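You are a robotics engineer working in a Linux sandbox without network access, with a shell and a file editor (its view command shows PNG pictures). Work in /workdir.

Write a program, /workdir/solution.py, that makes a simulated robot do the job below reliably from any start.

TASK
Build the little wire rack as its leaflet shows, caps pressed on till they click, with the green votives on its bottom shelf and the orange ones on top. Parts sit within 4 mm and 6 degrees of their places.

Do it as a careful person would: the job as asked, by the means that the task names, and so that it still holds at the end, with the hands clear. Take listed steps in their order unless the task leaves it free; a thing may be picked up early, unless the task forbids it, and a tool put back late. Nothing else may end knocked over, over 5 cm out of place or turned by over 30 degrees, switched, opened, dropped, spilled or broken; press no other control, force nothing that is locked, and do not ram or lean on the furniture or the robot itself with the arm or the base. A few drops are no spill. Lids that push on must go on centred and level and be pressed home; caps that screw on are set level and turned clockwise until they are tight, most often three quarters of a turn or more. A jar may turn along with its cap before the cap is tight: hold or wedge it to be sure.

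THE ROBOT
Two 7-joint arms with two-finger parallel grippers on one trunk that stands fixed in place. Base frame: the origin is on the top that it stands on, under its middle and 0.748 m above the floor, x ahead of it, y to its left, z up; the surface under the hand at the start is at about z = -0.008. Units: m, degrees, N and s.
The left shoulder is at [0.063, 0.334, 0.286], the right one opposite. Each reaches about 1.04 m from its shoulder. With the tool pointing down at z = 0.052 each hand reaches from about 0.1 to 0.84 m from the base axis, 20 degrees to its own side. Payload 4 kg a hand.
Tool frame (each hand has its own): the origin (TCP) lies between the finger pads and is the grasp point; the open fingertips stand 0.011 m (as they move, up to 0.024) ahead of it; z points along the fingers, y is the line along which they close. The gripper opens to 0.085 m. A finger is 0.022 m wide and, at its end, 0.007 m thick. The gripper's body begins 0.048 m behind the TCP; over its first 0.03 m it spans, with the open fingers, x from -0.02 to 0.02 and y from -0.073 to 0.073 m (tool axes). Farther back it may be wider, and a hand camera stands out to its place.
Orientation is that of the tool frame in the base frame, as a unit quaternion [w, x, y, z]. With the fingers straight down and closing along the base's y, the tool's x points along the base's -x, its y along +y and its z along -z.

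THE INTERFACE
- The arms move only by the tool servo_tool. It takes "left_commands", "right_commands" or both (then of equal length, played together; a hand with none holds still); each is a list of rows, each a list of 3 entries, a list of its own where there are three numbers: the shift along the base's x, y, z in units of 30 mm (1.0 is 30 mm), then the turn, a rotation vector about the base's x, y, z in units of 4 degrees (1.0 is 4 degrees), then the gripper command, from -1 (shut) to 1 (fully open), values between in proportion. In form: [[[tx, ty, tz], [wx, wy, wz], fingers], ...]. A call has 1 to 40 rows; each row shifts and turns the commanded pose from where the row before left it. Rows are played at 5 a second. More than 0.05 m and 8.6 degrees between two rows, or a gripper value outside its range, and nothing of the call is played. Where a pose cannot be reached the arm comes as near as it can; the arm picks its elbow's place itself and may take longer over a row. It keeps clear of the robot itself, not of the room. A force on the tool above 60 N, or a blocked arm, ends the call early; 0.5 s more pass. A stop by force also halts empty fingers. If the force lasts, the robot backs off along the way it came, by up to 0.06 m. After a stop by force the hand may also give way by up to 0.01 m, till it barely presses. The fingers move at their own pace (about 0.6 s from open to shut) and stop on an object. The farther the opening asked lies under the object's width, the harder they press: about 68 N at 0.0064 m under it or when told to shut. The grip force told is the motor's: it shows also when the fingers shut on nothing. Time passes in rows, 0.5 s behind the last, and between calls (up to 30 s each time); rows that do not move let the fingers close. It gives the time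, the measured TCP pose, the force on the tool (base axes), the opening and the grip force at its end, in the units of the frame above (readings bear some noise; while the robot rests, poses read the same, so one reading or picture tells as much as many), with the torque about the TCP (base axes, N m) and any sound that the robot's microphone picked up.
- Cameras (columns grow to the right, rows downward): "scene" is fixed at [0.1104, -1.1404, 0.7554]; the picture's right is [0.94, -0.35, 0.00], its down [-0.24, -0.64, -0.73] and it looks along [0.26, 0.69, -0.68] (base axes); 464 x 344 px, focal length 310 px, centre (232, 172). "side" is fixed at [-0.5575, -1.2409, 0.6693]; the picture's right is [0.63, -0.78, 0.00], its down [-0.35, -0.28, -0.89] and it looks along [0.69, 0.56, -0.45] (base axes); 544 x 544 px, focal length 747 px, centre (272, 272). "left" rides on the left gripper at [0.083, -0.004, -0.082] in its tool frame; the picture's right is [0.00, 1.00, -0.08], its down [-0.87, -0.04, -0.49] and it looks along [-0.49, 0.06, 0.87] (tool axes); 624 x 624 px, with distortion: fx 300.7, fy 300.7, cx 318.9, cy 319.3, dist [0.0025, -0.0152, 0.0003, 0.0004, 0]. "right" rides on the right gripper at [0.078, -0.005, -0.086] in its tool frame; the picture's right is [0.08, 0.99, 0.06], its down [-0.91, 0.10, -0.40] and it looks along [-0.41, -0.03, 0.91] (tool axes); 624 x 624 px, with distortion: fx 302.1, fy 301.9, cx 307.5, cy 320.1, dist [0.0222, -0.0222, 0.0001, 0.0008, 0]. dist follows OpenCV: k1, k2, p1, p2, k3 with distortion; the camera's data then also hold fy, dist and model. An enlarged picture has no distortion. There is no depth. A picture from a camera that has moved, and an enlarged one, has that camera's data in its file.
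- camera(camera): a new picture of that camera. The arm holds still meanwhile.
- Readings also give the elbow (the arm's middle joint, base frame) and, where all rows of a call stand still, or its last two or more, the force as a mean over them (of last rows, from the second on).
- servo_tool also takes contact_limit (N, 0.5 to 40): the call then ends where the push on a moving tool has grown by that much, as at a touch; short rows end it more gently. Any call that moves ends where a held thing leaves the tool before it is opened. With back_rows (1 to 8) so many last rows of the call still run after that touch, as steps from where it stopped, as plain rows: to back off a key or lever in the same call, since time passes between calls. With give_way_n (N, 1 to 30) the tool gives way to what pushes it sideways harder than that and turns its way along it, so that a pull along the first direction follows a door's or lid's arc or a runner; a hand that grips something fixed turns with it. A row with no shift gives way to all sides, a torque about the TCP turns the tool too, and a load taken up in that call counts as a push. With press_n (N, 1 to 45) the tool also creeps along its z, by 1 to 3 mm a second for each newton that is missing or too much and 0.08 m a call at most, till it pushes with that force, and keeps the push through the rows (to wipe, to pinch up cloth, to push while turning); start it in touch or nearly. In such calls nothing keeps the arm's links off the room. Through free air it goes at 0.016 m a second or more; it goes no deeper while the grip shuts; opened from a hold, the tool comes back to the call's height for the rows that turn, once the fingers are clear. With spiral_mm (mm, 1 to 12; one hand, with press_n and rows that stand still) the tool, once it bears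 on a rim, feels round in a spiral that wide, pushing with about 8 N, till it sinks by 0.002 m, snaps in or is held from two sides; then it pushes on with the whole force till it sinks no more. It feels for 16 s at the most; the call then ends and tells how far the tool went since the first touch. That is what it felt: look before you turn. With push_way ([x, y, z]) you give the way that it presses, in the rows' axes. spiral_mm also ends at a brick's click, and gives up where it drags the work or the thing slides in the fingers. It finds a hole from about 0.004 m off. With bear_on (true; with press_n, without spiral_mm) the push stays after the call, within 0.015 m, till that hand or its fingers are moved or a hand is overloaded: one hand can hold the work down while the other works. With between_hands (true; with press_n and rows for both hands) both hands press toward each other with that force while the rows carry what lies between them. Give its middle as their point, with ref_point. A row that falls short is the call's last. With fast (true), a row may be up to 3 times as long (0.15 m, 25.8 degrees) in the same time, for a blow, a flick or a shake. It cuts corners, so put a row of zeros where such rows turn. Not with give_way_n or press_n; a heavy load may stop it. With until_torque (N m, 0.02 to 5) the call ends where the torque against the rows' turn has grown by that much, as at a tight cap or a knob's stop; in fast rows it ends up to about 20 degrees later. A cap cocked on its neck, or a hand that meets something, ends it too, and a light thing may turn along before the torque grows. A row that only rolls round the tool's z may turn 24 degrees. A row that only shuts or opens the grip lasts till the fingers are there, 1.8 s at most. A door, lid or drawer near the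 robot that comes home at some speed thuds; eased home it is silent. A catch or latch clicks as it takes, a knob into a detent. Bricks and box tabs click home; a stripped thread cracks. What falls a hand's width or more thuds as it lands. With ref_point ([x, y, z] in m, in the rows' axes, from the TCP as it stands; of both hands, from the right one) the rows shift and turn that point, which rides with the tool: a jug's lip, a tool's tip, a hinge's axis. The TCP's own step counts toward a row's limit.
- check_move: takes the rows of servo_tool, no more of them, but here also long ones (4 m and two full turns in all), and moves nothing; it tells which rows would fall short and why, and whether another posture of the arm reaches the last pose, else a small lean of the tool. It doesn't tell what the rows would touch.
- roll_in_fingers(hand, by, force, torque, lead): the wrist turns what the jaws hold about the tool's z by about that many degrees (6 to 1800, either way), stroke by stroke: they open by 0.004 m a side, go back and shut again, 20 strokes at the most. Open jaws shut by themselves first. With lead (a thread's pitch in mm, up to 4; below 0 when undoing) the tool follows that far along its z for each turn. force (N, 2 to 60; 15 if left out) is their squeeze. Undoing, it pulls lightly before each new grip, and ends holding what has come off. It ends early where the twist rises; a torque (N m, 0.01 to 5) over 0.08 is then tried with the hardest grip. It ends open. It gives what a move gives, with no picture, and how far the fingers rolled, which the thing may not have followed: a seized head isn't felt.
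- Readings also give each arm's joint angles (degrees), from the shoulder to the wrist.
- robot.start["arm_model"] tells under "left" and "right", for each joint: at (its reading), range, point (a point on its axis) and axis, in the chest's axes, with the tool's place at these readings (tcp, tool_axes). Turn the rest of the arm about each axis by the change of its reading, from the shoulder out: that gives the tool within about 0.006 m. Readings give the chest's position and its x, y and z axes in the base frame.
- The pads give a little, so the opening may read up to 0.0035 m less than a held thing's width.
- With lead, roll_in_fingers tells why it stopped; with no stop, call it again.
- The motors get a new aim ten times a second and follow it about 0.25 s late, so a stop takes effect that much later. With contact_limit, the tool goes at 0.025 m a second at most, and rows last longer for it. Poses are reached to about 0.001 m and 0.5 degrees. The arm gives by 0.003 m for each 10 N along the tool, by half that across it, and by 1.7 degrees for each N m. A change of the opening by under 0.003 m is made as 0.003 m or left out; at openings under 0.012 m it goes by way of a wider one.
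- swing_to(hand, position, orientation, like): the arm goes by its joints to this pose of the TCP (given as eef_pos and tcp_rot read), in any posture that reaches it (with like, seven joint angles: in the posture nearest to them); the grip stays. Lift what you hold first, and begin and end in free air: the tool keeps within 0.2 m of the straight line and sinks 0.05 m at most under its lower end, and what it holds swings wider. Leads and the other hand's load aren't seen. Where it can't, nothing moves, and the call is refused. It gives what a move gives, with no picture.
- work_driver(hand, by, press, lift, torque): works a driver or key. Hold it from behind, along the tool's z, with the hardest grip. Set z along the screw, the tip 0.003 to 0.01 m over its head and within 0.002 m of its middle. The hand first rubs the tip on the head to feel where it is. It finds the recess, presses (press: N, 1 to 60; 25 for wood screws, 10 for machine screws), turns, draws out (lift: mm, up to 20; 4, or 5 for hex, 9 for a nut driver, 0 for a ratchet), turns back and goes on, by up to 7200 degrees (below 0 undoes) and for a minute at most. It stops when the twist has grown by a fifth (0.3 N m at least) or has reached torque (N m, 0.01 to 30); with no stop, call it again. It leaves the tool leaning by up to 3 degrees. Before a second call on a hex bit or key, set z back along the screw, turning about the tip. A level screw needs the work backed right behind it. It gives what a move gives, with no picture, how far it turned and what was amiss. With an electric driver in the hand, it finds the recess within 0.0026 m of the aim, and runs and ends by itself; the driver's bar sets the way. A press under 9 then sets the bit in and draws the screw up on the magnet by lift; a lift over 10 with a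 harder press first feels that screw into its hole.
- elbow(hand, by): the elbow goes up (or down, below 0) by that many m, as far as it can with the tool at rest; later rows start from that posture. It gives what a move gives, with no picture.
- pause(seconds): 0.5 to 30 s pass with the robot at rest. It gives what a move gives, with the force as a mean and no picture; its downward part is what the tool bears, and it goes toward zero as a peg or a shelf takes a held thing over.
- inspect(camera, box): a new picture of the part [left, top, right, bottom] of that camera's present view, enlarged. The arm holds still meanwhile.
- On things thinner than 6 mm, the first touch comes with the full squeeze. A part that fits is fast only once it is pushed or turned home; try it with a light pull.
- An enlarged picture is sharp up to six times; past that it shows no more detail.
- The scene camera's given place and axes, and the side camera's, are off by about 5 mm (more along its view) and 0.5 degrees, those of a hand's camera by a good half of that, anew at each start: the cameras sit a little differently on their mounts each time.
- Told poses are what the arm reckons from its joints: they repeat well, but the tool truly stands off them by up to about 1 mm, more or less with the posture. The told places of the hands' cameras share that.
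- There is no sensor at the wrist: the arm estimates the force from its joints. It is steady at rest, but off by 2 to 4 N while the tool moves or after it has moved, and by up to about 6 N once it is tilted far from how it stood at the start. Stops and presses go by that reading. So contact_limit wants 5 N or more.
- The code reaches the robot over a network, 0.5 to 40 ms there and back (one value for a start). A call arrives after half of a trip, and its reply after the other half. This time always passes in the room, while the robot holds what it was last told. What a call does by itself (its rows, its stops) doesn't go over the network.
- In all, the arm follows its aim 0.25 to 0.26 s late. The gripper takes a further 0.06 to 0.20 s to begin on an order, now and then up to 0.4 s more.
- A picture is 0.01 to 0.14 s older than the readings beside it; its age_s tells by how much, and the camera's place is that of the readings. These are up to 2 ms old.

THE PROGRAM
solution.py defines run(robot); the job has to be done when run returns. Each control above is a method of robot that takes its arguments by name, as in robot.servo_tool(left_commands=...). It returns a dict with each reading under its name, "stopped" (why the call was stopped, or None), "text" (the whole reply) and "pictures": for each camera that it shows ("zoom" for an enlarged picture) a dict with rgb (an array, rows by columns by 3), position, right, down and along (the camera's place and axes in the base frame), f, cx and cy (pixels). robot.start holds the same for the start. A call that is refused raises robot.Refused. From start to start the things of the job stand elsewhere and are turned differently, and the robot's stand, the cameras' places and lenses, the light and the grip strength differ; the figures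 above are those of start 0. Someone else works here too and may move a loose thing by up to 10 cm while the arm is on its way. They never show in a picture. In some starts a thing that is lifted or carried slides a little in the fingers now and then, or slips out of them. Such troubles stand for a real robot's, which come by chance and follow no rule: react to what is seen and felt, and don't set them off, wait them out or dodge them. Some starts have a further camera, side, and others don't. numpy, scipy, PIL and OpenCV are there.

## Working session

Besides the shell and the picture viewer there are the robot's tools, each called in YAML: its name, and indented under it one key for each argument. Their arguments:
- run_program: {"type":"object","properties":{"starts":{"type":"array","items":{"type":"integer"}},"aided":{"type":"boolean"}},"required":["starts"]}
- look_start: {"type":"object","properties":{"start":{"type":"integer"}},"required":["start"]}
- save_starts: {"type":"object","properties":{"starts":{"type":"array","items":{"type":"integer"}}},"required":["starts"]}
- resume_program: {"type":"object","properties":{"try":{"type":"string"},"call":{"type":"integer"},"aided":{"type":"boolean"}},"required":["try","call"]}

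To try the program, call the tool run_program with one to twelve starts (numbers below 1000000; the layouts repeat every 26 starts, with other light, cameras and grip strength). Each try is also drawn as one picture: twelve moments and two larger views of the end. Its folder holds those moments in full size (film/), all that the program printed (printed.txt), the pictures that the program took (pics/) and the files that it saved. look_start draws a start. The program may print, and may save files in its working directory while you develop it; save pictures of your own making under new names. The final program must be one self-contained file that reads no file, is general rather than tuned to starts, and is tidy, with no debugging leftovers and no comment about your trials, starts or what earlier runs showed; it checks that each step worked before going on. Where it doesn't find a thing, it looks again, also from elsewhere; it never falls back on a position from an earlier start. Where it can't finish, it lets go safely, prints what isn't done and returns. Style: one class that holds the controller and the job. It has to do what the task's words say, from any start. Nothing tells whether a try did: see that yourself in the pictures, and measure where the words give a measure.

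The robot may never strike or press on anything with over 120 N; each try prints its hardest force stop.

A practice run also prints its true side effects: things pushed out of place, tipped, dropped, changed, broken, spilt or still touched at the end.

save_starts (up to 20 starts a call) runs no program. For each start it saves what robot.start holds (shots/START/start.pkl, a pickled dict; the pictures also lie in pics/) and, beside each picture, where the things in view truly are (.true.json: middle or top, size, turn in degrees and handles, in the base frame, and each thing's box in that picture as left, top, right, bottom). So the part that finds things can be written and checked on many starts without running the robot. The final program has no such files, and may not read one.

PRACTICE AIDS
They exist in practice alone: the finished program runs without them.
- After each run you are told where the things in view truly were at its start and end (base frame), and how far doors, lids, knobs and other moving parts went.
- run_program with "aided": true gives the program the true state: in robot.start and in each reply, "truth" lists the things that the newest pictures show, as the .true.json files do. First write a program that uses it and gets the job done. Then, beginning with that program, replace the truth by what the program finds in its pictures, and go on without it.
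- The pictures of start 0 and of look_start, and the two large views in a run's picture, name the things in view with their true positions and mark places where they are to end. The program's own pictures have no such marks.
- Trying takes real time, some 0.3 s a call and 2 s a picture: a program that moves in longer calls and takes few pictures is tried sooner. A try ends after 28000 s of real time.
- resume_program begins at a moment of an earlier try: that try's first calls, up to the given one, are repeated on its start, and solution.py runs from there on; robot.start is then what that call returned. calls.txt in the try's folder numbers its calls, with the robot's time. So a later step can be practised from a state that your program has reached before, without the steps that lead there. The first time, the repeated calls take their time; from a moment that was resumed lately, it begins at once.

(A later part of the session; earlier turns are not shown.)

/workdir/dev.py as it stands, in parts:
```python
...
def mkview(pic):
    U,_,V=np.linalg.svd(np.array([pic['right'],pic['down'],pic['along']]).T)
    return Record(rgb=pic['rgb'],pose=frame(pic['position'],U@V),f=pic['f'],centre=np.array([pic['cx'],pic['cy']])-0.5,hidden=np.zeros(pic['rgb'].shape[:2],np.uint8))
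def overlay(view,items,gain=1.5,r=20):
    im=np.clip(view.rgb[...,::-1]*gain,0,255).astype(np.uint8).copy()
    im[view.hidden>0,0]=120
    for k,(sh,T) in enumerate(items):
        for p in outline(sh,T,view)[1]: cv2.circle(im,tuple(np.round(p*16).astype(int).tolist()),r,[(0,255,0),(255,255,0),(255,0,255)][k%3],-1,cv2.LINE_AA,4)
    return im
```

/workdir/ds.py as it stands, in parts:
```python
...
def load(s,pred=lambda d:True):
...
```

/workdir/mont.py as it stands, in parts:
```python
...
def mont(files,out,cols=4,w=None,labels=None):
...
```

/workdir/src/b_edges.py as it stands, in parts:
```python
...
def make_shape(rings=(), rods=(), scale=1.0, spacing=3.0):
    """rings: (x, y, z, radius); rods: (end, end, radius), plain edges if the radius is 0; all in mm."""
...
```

```bash
cd /workdir && cat dev.py ds.py lay.py base.py like.py e4.py c1.py; ls runs | head -80
```

```text
import glob as _g
for _f in sorted(_g.glob('/workdir/src/*.py')): exec(compile(open(_f).read(),_f,'exec'))
import pickle,time,sys,json,os
from mont import mont
from ds import load
from lay import truth
np.set_printoptions(precision=2,suppress=True,linewidth=190)
def mkview(pic):
    U,_,V=np.linalg.svd(np.array([pic['right'],pic['down'],pic['along']]).T)
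    return Record(rgb=pic['rgb'],pose=frame(pic['position'],U@V),f=pic['f'],centre=np.array([pic['cx'],pic['cy']])-0.5,hidden=np.zeros(pic['rgb'].shape[:2],np.uint8))
def overlay(view,items,gain=1.5,r=20):
    im=np.clip(view.rgb[...,::-1]*gain,0,255).astype(np.uint8).copy()
    im[view.hidden>0,0]=120
    for k,(sh,T) in enumerate(items):
        for p in outline(sh,T,view)[1]: cv2.circle(im,tuple(np.round(p*16).astype(int).tolist()),r,[(0,255,0),(255,255,0),(255,0,255)][k%3],-1,cv2.LINE_AA,4)
    return im
import pickle,glob,cv2,numpy as np
def load(s,pred=lambda d:True):
    run=sorted(g for g in glob.glob(f'/workdir/runs/00[6-9]_start{s}'))[-1]
    D=pickle.load(open(run+'/data.pkl','rb'));F=sorted(glob.glob(run+'/pics/*_zoom.png'))
    P=[d for d in D if 'pic' in d]
    assert len(P)==len(F),(len(P),len(F))
    for d,f in zip(P,F):
        if pred(d): d['pic']['rgb']=cv2.imread(f)[...,::-1].copy()
    return [d for d in D if pred(d)]
import json,glob,pickle,numpy as np,collections
def truth(s):
    T={}
    for f in glob.glob(f'shots/{s}/pics/*.true.json'):
        j=json.load(open(f))
        for t in j['things']:
            T[(t['name'],tuple(t['centre']))]=t
    return sorted(T.values(),key=lambda t:t['name'])
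if __name__=='__main__':
    allk=collections.defaultdict(list)
    for s in range(40):
        T=truth(s)
        d=pickle.load(open(f'shots/{s}/start.pkl','rb'))
        c=collections.Counter(t['name'] for t in T)
        for t in T: allk[t['name']].append(t)
        f=[t for t in T if t['name'].startswith('footed')]
        print(s,len(T),list(d['pictures']),d['left_eef_pos'],d['right_eef_pos'],[(t['centre'],t['size'],t['yaw'],t['foot_top_z']) for t in f])
    for k,v in allk.items():
        c=np.array([t['centre'] for t in v]);z=np.array([t['size'] for t in v])
        print(k,len(v),c.min(0),c.max(0),z.min(0),z.max(0),set(t['tilt'] for t in v),set(sum([list(t) for t in v],[])))
import numpy as np, cv2, pickle, time
from scipy.spatial.transform import Rotation as Rot
def quat_to_R(q): return Rot.from_quat([q[1],q[2],q[3],q[0]]).as_matrix()
def R_to_quat(R):
    q=Rot.from_matrix(R).as_quat(); return [float(q[3]),float(q[0]),float(q[1]),float(q[2])]
DOWN=np.diag([-1.,1,-1])
def down(yaw,pitch=0): return Rot.from_euler('z',yaw,degrees=True).as_matrix()@Rot.from_euler('y',pitch,degrees=True).as_matrix()@DOWN
class B:
    def __init__(s,robot):
        s.r=robot; s.st=dict(robot.start); s.g={h:min(1,s.st[h+'_gripper_width']/0.0425-1) for h in ('left','right')}
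        s.cmd={h:s.pose(h) for h in ('left','right')}
    def pose(s,h): return np.array(s.st[h+'_eef_pos']),quat_to_R(s.st[h+'_tcp_rot'])
    def call(s,name,**k):
        r=getattr(s.r,name)(**k); s.st.update(r); return r
    def move(s,h,p=None,R=None,w=None,step=0.04,ang=8,extra=0,**k):
        p0,R0=s.pose(h)
        p=p0 if p is None else np.array(p,float); R=R0 if R is None else R
        if w is not None: s.g[h]=w/0.0425-1
        rv=Rot.from_matrix(R@R0.T).as_rotvec(degrees=True)
        n=int(max(1,np.ceil(np.linalg.norm(p-p0)/step),np.ceil(np.linalg.norm(rv)/ang)))
        rows=[[list((p-p0)/n/0.03),list(rv/n/4),s.g[h]]]*n+[[[0,0,0],[0,0,0],s.g[h]]]*extra
        for i in range(0,len(rows),40):
            r=s.call('servo_tool',**{h+'_commands':rows[i:i+40]},**k)
            if r['stopped']: print('STOP',r['stopped']); break
        return r
    def zoom_at(s,cam,P,half):
        c=s.call('camera',camera=cam)['pictures'][cam] if isinstance(cam,str) else None
        out=[]
        for p in np.atleast_2d(P):
            d=p-c['position']; z=d@c['along']; u=c['cx']+c['f']*(d@c['right'])/z; v=c['cy']+c['f']*(d@c['down'])/z
            r=half*c['f']/z
            try: out.append(s.call('inspect',camera=cam,box=[int(u-r),int(v-r),int(u+r),int(v+r)]))
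            except s.r.Refused as e: print('refused',e)
        return out
def like(h,p,R):
    sg=1 if h=='right' else -1
    W=np.array(p)-0.3095*R[:,2]-np.array([0.06,-0.33*sg,0.2857])
    a=np.arctan2(W[1],W[0]);r=np.hypot(*W[:2]);D=np.linalg.norm(W)
    e=np.arccos(np.clip((D*D-0.4208**2-0.3143**2)/(2*0.4208*0.3143),-1,1))
    s=np.arctan2(r,W[2])-np.arctan2(0.3143*np.sin(e),0.4208+0.3143*np.cos(e))
    M=(Rot.from_euler('ZY',[a,s+e]).as_matrix()).T@R@np.diag([-1,-1,1.])
    w=Rot.from_matrix(M).as_euler('ZYZ')
    return [float(x) for x in np.degrees([sg*a,s,0,e,-sg*w[0],w[1],-sg*w[2]])]
def run(robot):
    import os,json
    b=B(robot); out=[]; log=open('log.txt','w'); t0=time.time()
    print(os.getcwd(),os.path.exists('/workdir/base.py'),os.cpu_count(),time.ctime(),file=log)
    T=robot.start['truth']
    def sw(h,p,R):
        try:
            L=like(h,p,R)
            r=b.call('swing_to',hand=h,position=list(map(float,p)),orientation=R_to_quat(R),like=L)
            print('swing',h,np.round(p,3),r['clock'],r[h+'_eef_pos'],np.round(L),r[h+'_joint angles'],r['stopped'],file=log)
            b.call('pause',seconds=0.7); return True
        except robot.Refused as e: print('refused',h,p,e,file=log)
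    def snap(h,tag,box):
        r=b.call('inspect',camera=h,box=box);p=dict(r['pictures']['zoom']);p.pop('rgb')
        out.append(dict(tag=tag,hand=h,pic=p,tcp=b.pose(h),q=b.st[h+'_joint angles'],w=b.st[h+'_gripper_width']))
    mount={}
    for h in ('left','right'):
        c=robot.start['pictures'][h];p,R=b.pose(h)
        mount[h]=(R.T@(c['position']-p),R.T@np.array([c['right'],c['down'],c['along']]).T,c)
    def zoom(h,tag,P,half):
        p,R=b.pose(h);t,M,c=mount[h];d=M.T@(R.T@(P-p)-t);u=c['cx']+c['f']*d[0]/d[2];v=c['cy']+c['f']*d[1]/d[2];r=max(52,int(half*c['f']/d[2]))
        if min(u,v)<10 or max(u,v)>614: return
        u=int(np.clip(u,r,624-r));v=int(np.clip(v,r,624-r))
        snap(h,tag,[u-r,v-r,u+r,v+r])
    def polar(h,a,r,z,lean=0):
        return np.array([0.06+r*np.cos(np.radians(a)),(0.33 if h=='left' else -0.33)+r*np.sin(np.radians(a)),z]),down(a+180,lean)
    for h in ('left','right'):
        p,R=b.pose(h);B0=np.array([0.06,0.33 if h=='left' else -0.33]);d=p[:2]-B0;d*=min(1,0.5/np.linalg.norm(d))
        b.move(h,[*(B0+d),0.42])
    sw('left',*polar('left',10,0.33,0.40))
    n=0
    for h,plan in (('right',[(-10,0),(-55,0),(-50,1),(-24,1),(2,1),(28,1),(32,0)]),('left',[(-2,0),(-8,1),(-35,1),(-40,0)])):
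        for k,(a,ring) in enumerate(plan):
            sw(h,*(polar(h,a,0.51,0.34,5) if ring else polar(h,a,0.31,0.34)))
            for y0 in (0,200):
                for x0 in (0,200,400): snap(h,('survey',n),[x0,y0,x0+224,y0+224])
            snap(h,('wide',n),[0,0,624,624]);n+=1
            if k in (0,len(plan)-1):
                p,R=b.pose(h)
                for sg in (1,-1): zoom(h,('finger',k,sg),p+R@[0.003,sg*0.045,-0.005],0.03)
        sw(h,*polar(h,-20 if h=='right' else 20,0.3,0.40))
    for h in ('left','right'):
        B0=np.array([0.06,0.33 if h=='left' else -0.33])
        S=[t for t in T if t['name']=='small wire shelf']
        t=min(S,key=lambda t:abs(np.linalg.norm(t['centre'][:2]-B0)-0.42));d=t['centre'][:2]-B0;r=np.linalg.norm(d);a=np.degrees(np.arctan2(d[1],d[0]))
        if not 0.26<r<0.56: continue
        s=t['size'][0]/0.23;y=np.radians(t['yaw']);u=np.array([np.cos(y),np.sin(y),0]);v=np.array([-np.sin(y),np.cos(y),0]);c=np.array([*t['centre'][:2],t['foot_top_z'][1]])
        sw(h,[*c[:2],0.40],down(a+180))
        for k,(z,da) in enumerate([(0.32,0),(0.19,-110),(0.19,110),(0.19,0)]):
            if not sw(h,[*c[:2],z],down(a+180+da)): continue
            for m,(i,j) in enumerate([(1,1),(1,-1),(-1,1),(-1,-1)]):
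                P=c+s*(i*0.105*u+j*0.056*v);zoom(h,('cal',k,m,tuple(P),s),P,0.03)
        b.move(h,[*c[:2],c[2]+0.035],w=0.0,extra=3)
        print('before',b.st[h+'_eef_pos'],b.st[h+'_ft_force'],file=log)
        r=b.move(h,[*c[:2],c[2]+0.015],step=0.001,contact_limit=6)
        print('touch',h,c,r[h+'_eef_pos'],r[h+'_ft_force'],r['stopped'],file=log)
        out.append(dict(tag=('touch',),hand=h,tcp=b.pose(h),f=r[h+'_ft_force']))
        b.move(h,[*c[:2],0.40])
        sw(h,*polar(h,-20 if h=='right' else 20,0.3,0.40))
    print('real',time.time()-t0,time.ctime(),file=log)
    pickle.dump(out,open('data.pkl','wb'))
from dev import *
out={}
for s in range(26):
    D=load(s,lambda d:d['tag'][0] in('cal','touch'))
    for h in ('left','right'):
        C=[d for d in D if d['hand']==h and d['tag'][0]=='cal']
        if len(C)<12: continue
        sc=C[0]['tag'][4];sh=make_shape([(0,0,0,5.45),(0,0,0,10),(0,0,-14,10)],[((0,0,-14),(0,0,0),10)],sc)
        mts=[inverse(frame(*d['tcp']))@mkview(d['pic']).pose for d in C]
        mt=frame(np.mean([m[:3,3] for m in mts],0),Rotation.from_matrix([m[:3,:3] for m in mts]).mean().as_matrix())
        obs=[];Q0=np.zeros((4,3));t=time.time()
        for d in C:
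            v=mkview(d['pic']);g=sight(v,sh,frame(d['tag'][3]),12*MM);Q0[d['tag'][2]]=d['tag'][3]
            if g and g.match>.45: obs.append((d['tag'][2],v.pose@inverse(mt),unit(apply(inverse(v.pose),g.point)),g.match,d['tag'][1]))
        t=(time.time()-t)/len(C)
        def res(p):
            M=frame(mt[:3,3]+p[:3]*MM,rot(p[3:6]*DEG)@mt[:3,:3]);Q=Q0+p[6:18].reshape(4,3)*MM;r=[]
            for k,T,u,_,vp in obs:
                if vp==0: T=T@frame(p[18:21]*.2*MM,rot(p[21:24]*.02*DEG))
                r.append(np.cross(apply(inverse(T@M),Q[k]),u)/MM)
            return np.r_[np.ravel(r)/0.07,p[:3]/3,p[3:6]/0.4,p[18:]]
        o=least_squares(res,np.zeros(24),loss='soft_l1');p=o.x;Q=Q0+p[6:18].reshape(4,3)*MM
        L=(np.linalg.norm(Q[0]-Q[2])+np.linalg.norm(Q[1]-Q[3]))/2
        tz=[d for d in D if d['hand']==h and d['tag'][0]=='touch'][0]['tcp'][0][2]
        dz=Q[:,2].mean()-(tz-0.0241)
        M=frame(mt[:3,3]+p[:3]*MM+dz*Z,rot(p[3:6]*DEG)@mt[:3,:3]);out[s,h]=(mt,M,L/.21)
        print(s,h[0],len(obs),'m%.2f'%np.mean([o_[3] for o_ in obs]),(M[:3,3]-mt[:3,3])/MM,p[3:6],'rms %.2f'%(np.std(o.fun[:-12])*.07),'s %.4f %.4f'%(L/.21,sc),'%.3f'%t)
pickle.dump(out,open('cal.pkl','wb'))
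003_start0
004_start0
005_start0
006_start0
006_start10
006_start6
006_start9
007_start1
007_start11
007_start12
007_start13
007_start14
007_start2
007_start3
007_start4
007_start5
007_start7
007_start8
008_start15
008_start16
008_start17
008_start18
008_start19
008_start20
008_start21
008_start22
008_start23
008_start24
008_start25
```

View /workdir/start0/pics/000_scene.png

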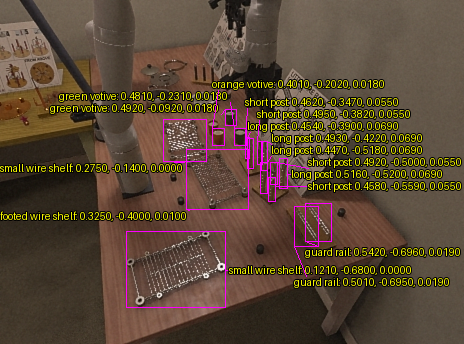

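```bash
cd /workdir && cat mont.py && ls v | head -100 && ls runs/003_start0 runs/003_start0/pics runs/004_start0/pics | head -120
```

```text
import sys,cv2,numpy as np
def mont(files,out,cols=4,w=None,labels=None):
    ims=[cv2.imread(f) if isinstance(f,str) else f for f in files]
    if w: ims=[cv2.resize(i,(w,int(i.shape[0]*w/i.shape[1])),interpolation=cv2.INTER_AREA if w<i.shape[1] else cv2.INTER_CUBIC) for i in ims]
    H=max(i.shape[0] for i in ims);W=max(i.shape[1] for i in ims)
    rows=(len(ims)+cols-1)//cols
    M=np.zeros((rows*H,cols*W,3),np.uint8)
    for k,i in enumerate(ims):
        i=i.copy()
        l=labels[k] if labels else (files[k][-28:] if isinstance(files[k],str) else str(k))
        cv2.putText(i,l,(3,12),0,0.4,(0,255,255),1)
        M[k//cols*H:k//cols*H+i.shape[0],k%cols*W:k%cols*W+i.shape[1]]=i
    cv2.imwrite(out,M)
if __name__=='__main__':
    mont(sys.argv[4:],sys.argv[1],int(sys.argv[2]),int(sys.argv[3]) or None)
a.png
b.png
runs/003_start0:
calls.txt
film
film.png
pics
printed.txt
solution.py

runs/003_start0/pics:
000_left.json
000_left.png
000_right.json
000_right.png
000_scene.json
000_scene.png
000_side.json
000_side.png
002_right.json
002_right.png
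003_zoom.json
003_zoom.png
004_zoom.json
004_zoom.png
005_zoom.json
005_zoom.png
006_zoom.json
006_zoom.png
007_zoom.json
007_zoom.png
008_zoom.json
008_zoom.png
009_zoom.json
009_zoom.png
010_zoom.json
010_zoom.png
011_zoom.json
011_zoom.png
012_zoom.json
012_zoom.png

runs/004_start0/pics:
000_left.json
000_left.png
000_right.json
000_right.png
000_scene.json
000_scene.png
000_side.json
000_side.png
011_left.json
011_left.png
012_zoom.json
012_zoom.png
017_left.json
017_left.png
018_zoom.json
018_zoom.png
020_left.json
020_left.png
021_zoom.json
021_zoom.png
024_left.json
024_left.png
025_zoom.json
025_zoom.png
027_left.json
027_left.png
028_zoom.json
028_zoom.png
030_left.json
030_left.png
031_zoom.json
031_zoom.png
040_right.json
040_right.png
041_zoom.json
041_zoom.png
042_zoom.json
042_zoom.png
043_zoom.json
043_zoom.png
044_zoom.json
044_zoom.png
045_right.json
045_right.png
046_zoom.json
046_zoom.png
050_right.json
050_right.png
051_zoom.json
051_zoom.png
052_zoom.json
052_zoom.png
053_zoom.json
053_zoom.png
054_zoom.json
054_zoom.png
055_right.json
055_right.png
056_zoom.json
056_zoom.png
057_right.json
057_right.png
058_zoom.json
058_zoom.png
062_right.json
062_right.png
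063_zoom.json
063_zoom.png
064_zoom.json
064_zoom.png
070_right.json
070_right.png
071_right.json
071_right.png
072_zoom.json
072_zoom.png
```

```bash
cd /workdir && python mont.py v/a.png 4 390 runs/003_start0/pics/002_right.png runs/003_start0/pics/0*_zoom.png
```

```text
(no output)
```

View /workdir/v/a.png

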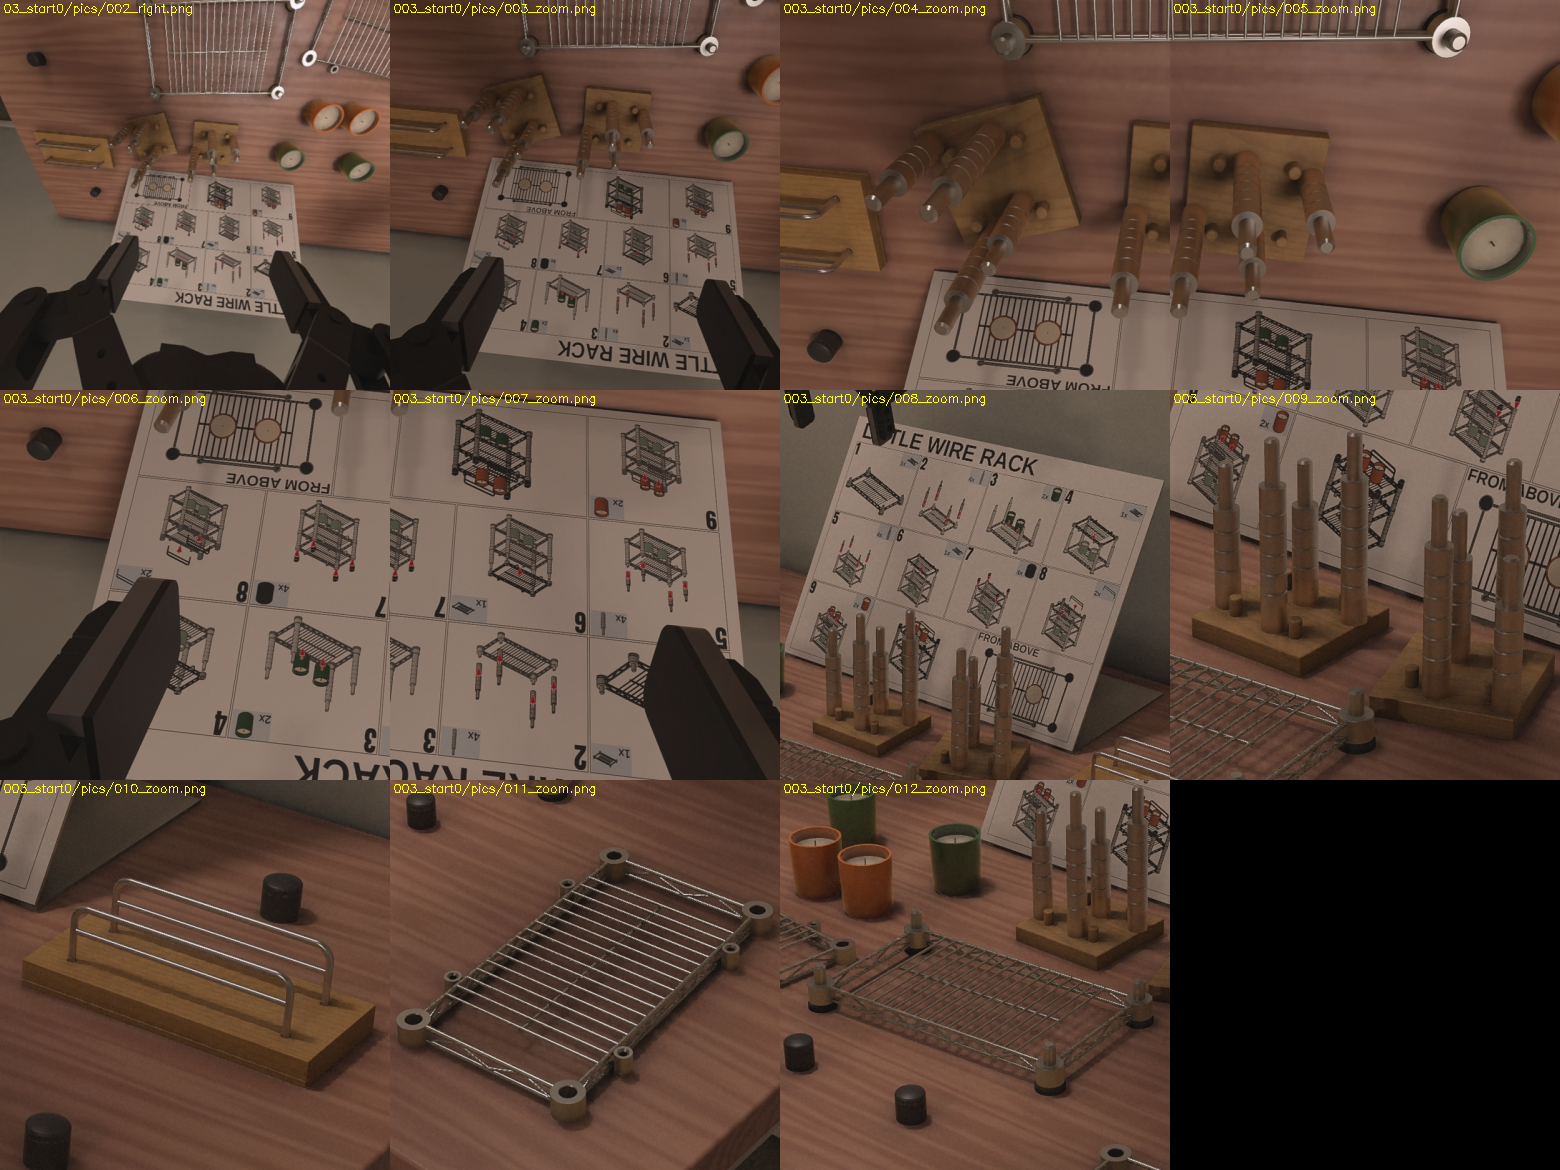

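```bash
cd /workdir && cat > lf1.py <<'E'
from dev import *
import glob
def cam(f):
    j=json.load(open(f.replace('.png','.json')));return j
j=cam('runs/003_start0/pics/002_right.png');print({k:j[k] for k in j if k!='text'})
K=lambda j:np.array([[j['f'],0,j['cx']],[0,j['f'],j['cy']],[0,0,1]])
W,H=1170,840
src=np.float32([(131,166),(293,181),(305,319),(100,297)])*1.6
H0=cv2.getPerspectiveTransform(src,np.float32([(W,H),(0,H),(0,0),(W,0)]))
T=np.zeros((H,W,3),np.uint8)
for n in (3,4,5,6,7):
    f=f'runs/003_start0/pics/00{n}_zoom.png';k=cam(f);im=cv2.imread(f)
    Hh=H0@K(j)@np.linalg.inv(K(k));w=cv2.warpPerspective(im,Hh,(W,H),flags=cv2.INTER_CUBIC);m=cv2.warpPerspective(np.full(im.shape[:2],255,np.uint8),Hh,(W,H))==255
    T[m]=w[m]
cv2.imwrite('v/leaf0.png',T)
E
python lf1.py
```

```text
{'position': [0.322, -0.4053, 0.3919], 'right': [-0.059, 0.9951, -0.0798], 'down': [0.7734, 0.096, 0.6267], 'along': [0.6312, -0.0247, -0.7753], 'f': 302.1, 'cx': 307.5, 'cy': 320.1, 'fy': 301.9, 'dist': [0.0222, -0.0222, 0.0001, 0.0008, 0], 'model': 'radial', 'age_s': 0.033}
```

View /workdir/v/leaf0.png

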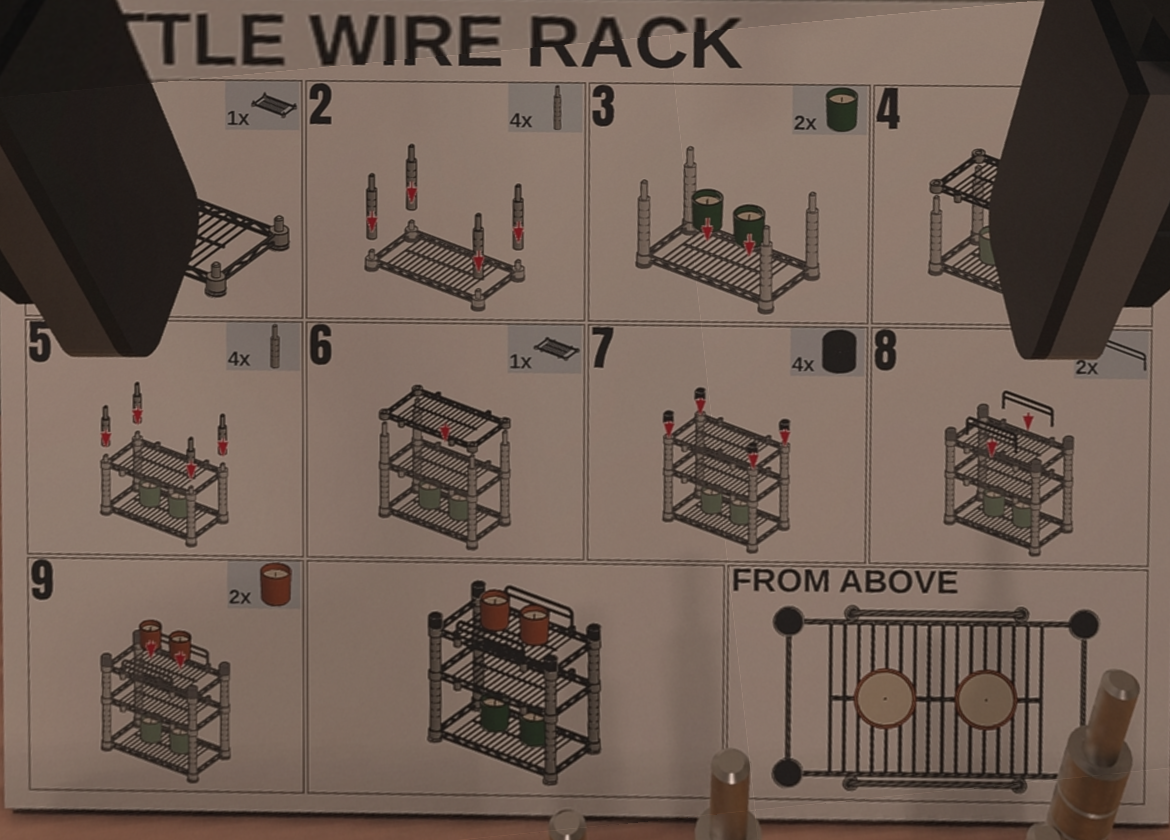

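```bash
cd /workdir && cat > lf2.py <<'E'
from dev import *
T=cv2.imread('v/leaf0.png');H,W=T.shape[:2]
sift=cv2.SIFT_create(contrastThreshold=0.02)
def g(im):
    x=cv2.cvtColor(im,cv2.COLOR_BGR2GRAY).astype(np.float32);return np.clip(x*220/np.percentile(x,97),0,255).astype(np.uint8)
k0,d0=sift.detectAndCompute(g(T),None);bf=cv2.BFMatcher()
os.makedirs('v/leaf',exist_ok=True)
for s in range(26):
    D=load(s,lambda d:d['tag'][0]=='survey');L=[]
    for d in D:
        im=d['pic']['rgb'][...,::-1].copy();k,de=sift.detectAndCompute(g(im),None)
        if de is None or len(k)<20: continue
        m=[a for a,b in bf.knnMatch(de,d0,2) if a.distance<.75*b.distance]
        if len(m)<20: continue
        Hh,inl=cv2.findHomography(np.float32([k[a.queryIdx].pt for a in m]),np.float32([k0[a.trainIdx].pt for a in m]),cv2.RANSAC,4)
        if Hh is None or inl.sum()<25: continue
        S=np.diag([.6,.6,1])@Hh;sz=(int(W*.6),int(H*.6))
        L.append((inl.sum(),cv2.warpPerspective(im,S,sz),cv2.warpPerspective(np.full(im.shape[:2],255,np.uint8),S,sz)==255))
    O=np.zeros((int(H*.6),int(W*.6),3),np.uint8)
    for n,w,m in sorted(L,key=lambda l:l[0]): O[m]=w[m]
    O=np.clip(O*(220/max(1,np.percentile(O,97))),0,255).astype(np.uint8)
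    cv2.imwrite(f'v/leaf/{s:02d}.png',O);print(s,[int(l[0]) for l in L])
E
time python lf2.py; python mont.py v/a.png 4 480 v/leaf/0[1-9].png v/leaf/1[0-2].png;  python mont.py v/b.png 4 480 v/leaf/1[3-9].png v/leaf/2*.png
```

```text
0 [27, 230, 103, 27, 38, 28, 50, 37, 68, 27, 27, 29]
1 [150, 32, 51, 79, 26, 26, 30, 28, 27]
2 [107, 164, 27, 40, 67, 35, 50]
3 [87, 32, 109, 28, 45, 38, 35, 26, 34]
4 [42, 88, 29, 48, 29, 52, 40, 25, 27]
5 [52, 28, 33, 66, 36, 56, 44, 47]
6 [193, 125, 32, 35, 139, 230, 43, 55, 25]
7 [97, 31, 41, 41, 70, 42, 85, 48, 35]
8 [181, 56, 99, 79, 53]
9 [26, 123, 61, 184, 148, 107, 56, 71]
10 [37, 26, 180]
11 [149, 26, 110, 177, 37, 48]
12 [25, 65, 128, 64, 27, 28, 27]
13 [26, 25, 142, 86, 39, 33, 140, 82]
14 [51, 60, 36, 93, 27, 35, 38, 28, 52]
15 [67, 68, 69, 31, 32, 58]
16 [287, 88, 25, 27, 46]
17 [78, 54, 29, 90, 65, 29, 42, 44, 107, 30]
18 [228, 35, 120, 37, 31, 39]
19 [25, 25, 69, 41, 35, 35, 30, 32, 40]
20 [97, 53, 83, 129, 25, 97]
21 [30, 77, 29, 25]
22 [211, 65, 66]
23 [93, 34, 25, 29, 56, 54, 54, 30, 28]
24 [78, 25, 56, 30, 122, 143, 44]
25 [120, 68, 108, 40, 32, 60, 66, 32]
real	6m31.181s
user	7m59.876s
sys	0m13.912s
```

View /workdir/v/a.png

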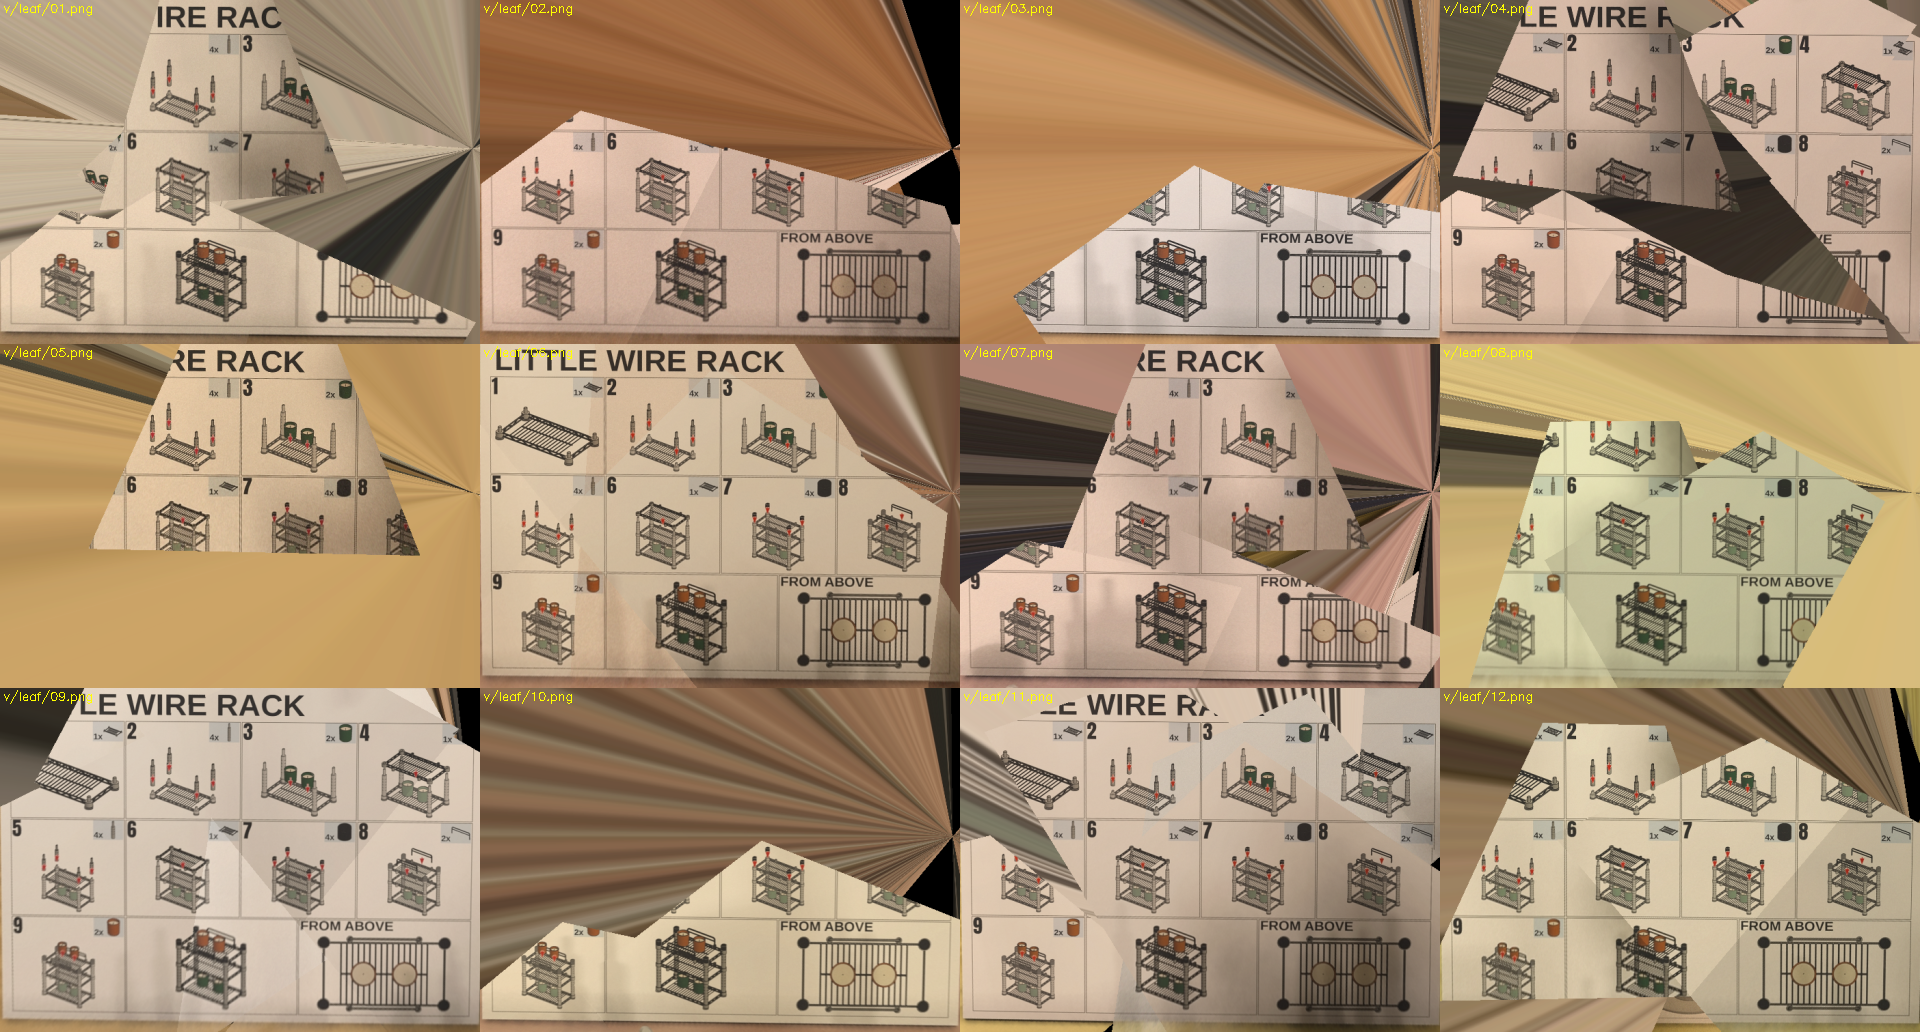

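View /workdir/v/b.png

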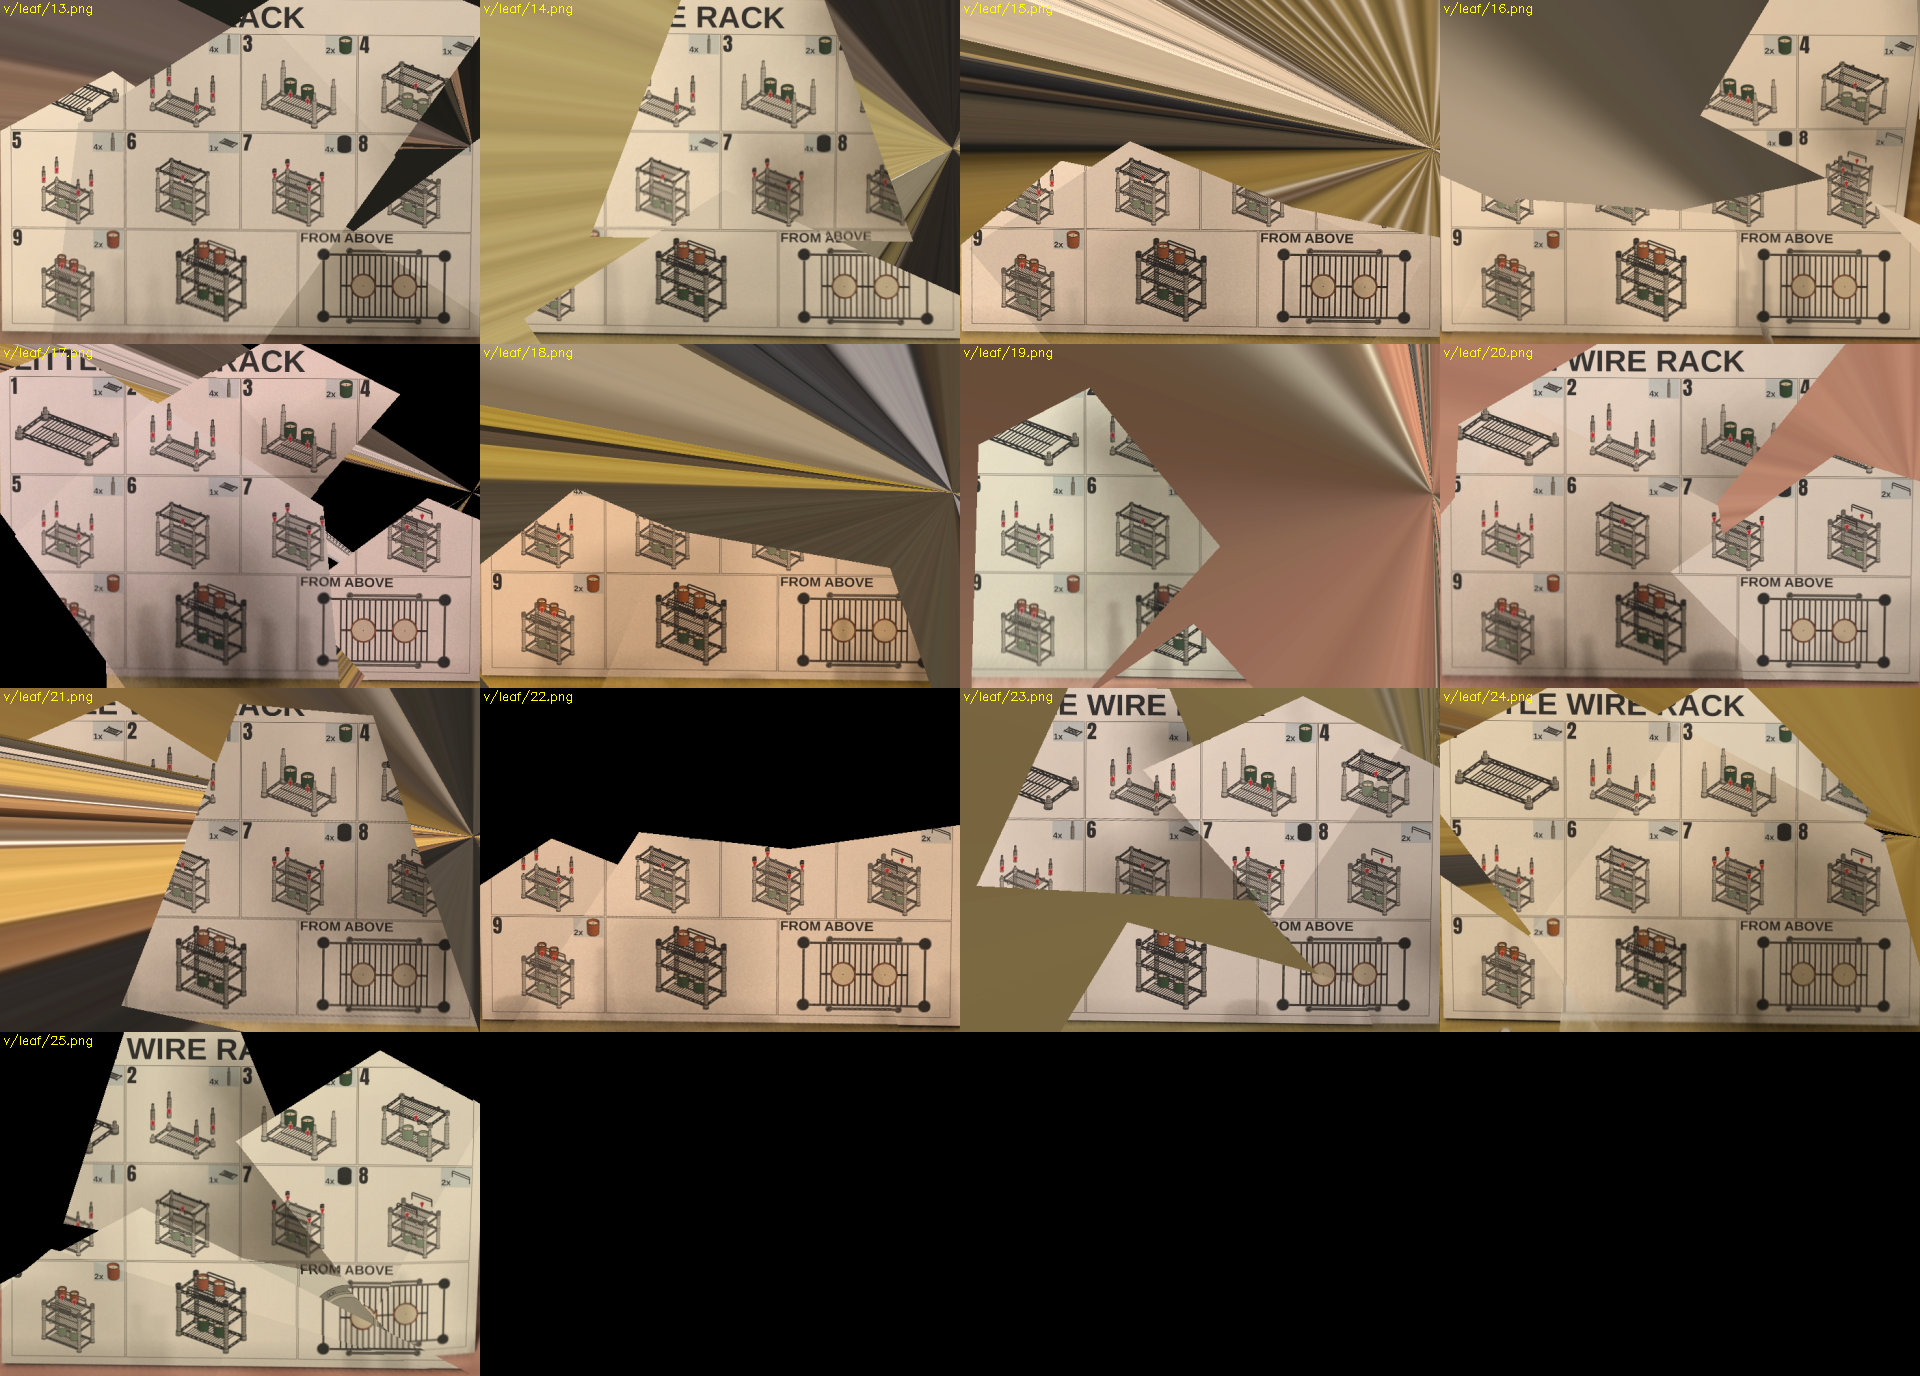

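```bash
cd /workdir && cat > f1.py <<'E'
from dev import *
cal=pickle.load(open('cal.pkl','rb'));ims=[]
for s,h in list(cal)[::7]:
    D=[d for d in load(s,lambda d:d['tag'][0]=='finger' and d['hand']==h)]
    print(s,h,[(d['tag'],d['w'],round(d['pic']['f'])) for d in D])
    for d in D[:2]:
        v=mkview(d['pic']);v.pose=cal[s,h][1];sg=d['tag'][2];y=sg*42.6
        sh=make_shape(rods=[((11,y,11),(-11,y,11),0),((11,y,11),(11,y,-26.5),0),((-11,y,11),(-11,y,-26.5),0),((11,y,-26.5),(-11,y,-26.5),0),((11,y,11),(11,y+sg*7,11),0)])
        ims.append(overlay(v,[(sh,np.eye(4))],2.2))
mont(ims,'v/a.png',4,450)
E
python f1.py
```

```text
0 left [(('finger', 0, 1), 0.0851, 1137), (('finger', 0, -1), 0.0851, 1062), (('finger', 4, 1), 0.0851, 1137), (('finger', 4, -1), 0.0851, 1062)]
3 right [(('finger', 0, 1), 0.0851, 1110), (('finger', 0, -1), 0.0851, 1150), (('finger', 6, 1), 0.0851, 1110), (('finger', 6, -1), 0.0851, 1150)]
7 right [(('finger', 0, 1), 0.0851, 1082), (('finger', 0, -1), 0.0851, 1066), (('finger', 6, 1), 0.0851, 1082), (('finger', 6, -1), 0.0851, 1066)]
14 left [(('finger', 0, 1), 0.0851, 1051), (('finger', 0, -1), 0.0851, 1066), (('finger', 3, 1), 0.0851, 1051), (('finger', 3, -1), 0.0851, 1066)]
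18 right [(('finger', 0, 1), 0.0853, 1104), (('finger', 0, -1), 0.0853, 1091), (('finger', 6, 1), 0.0853, 1104), (('finger', 6, -1), 0.0853, 1091)]
22 right [(('finger', 0, 1), 0.0853, 1065), (('finger', 0, -1), 0.0853, 1121), (('finger', 6, 1), 0.0853, 1065), (('finger', 6, -1), 0.0853, 1121)]
```

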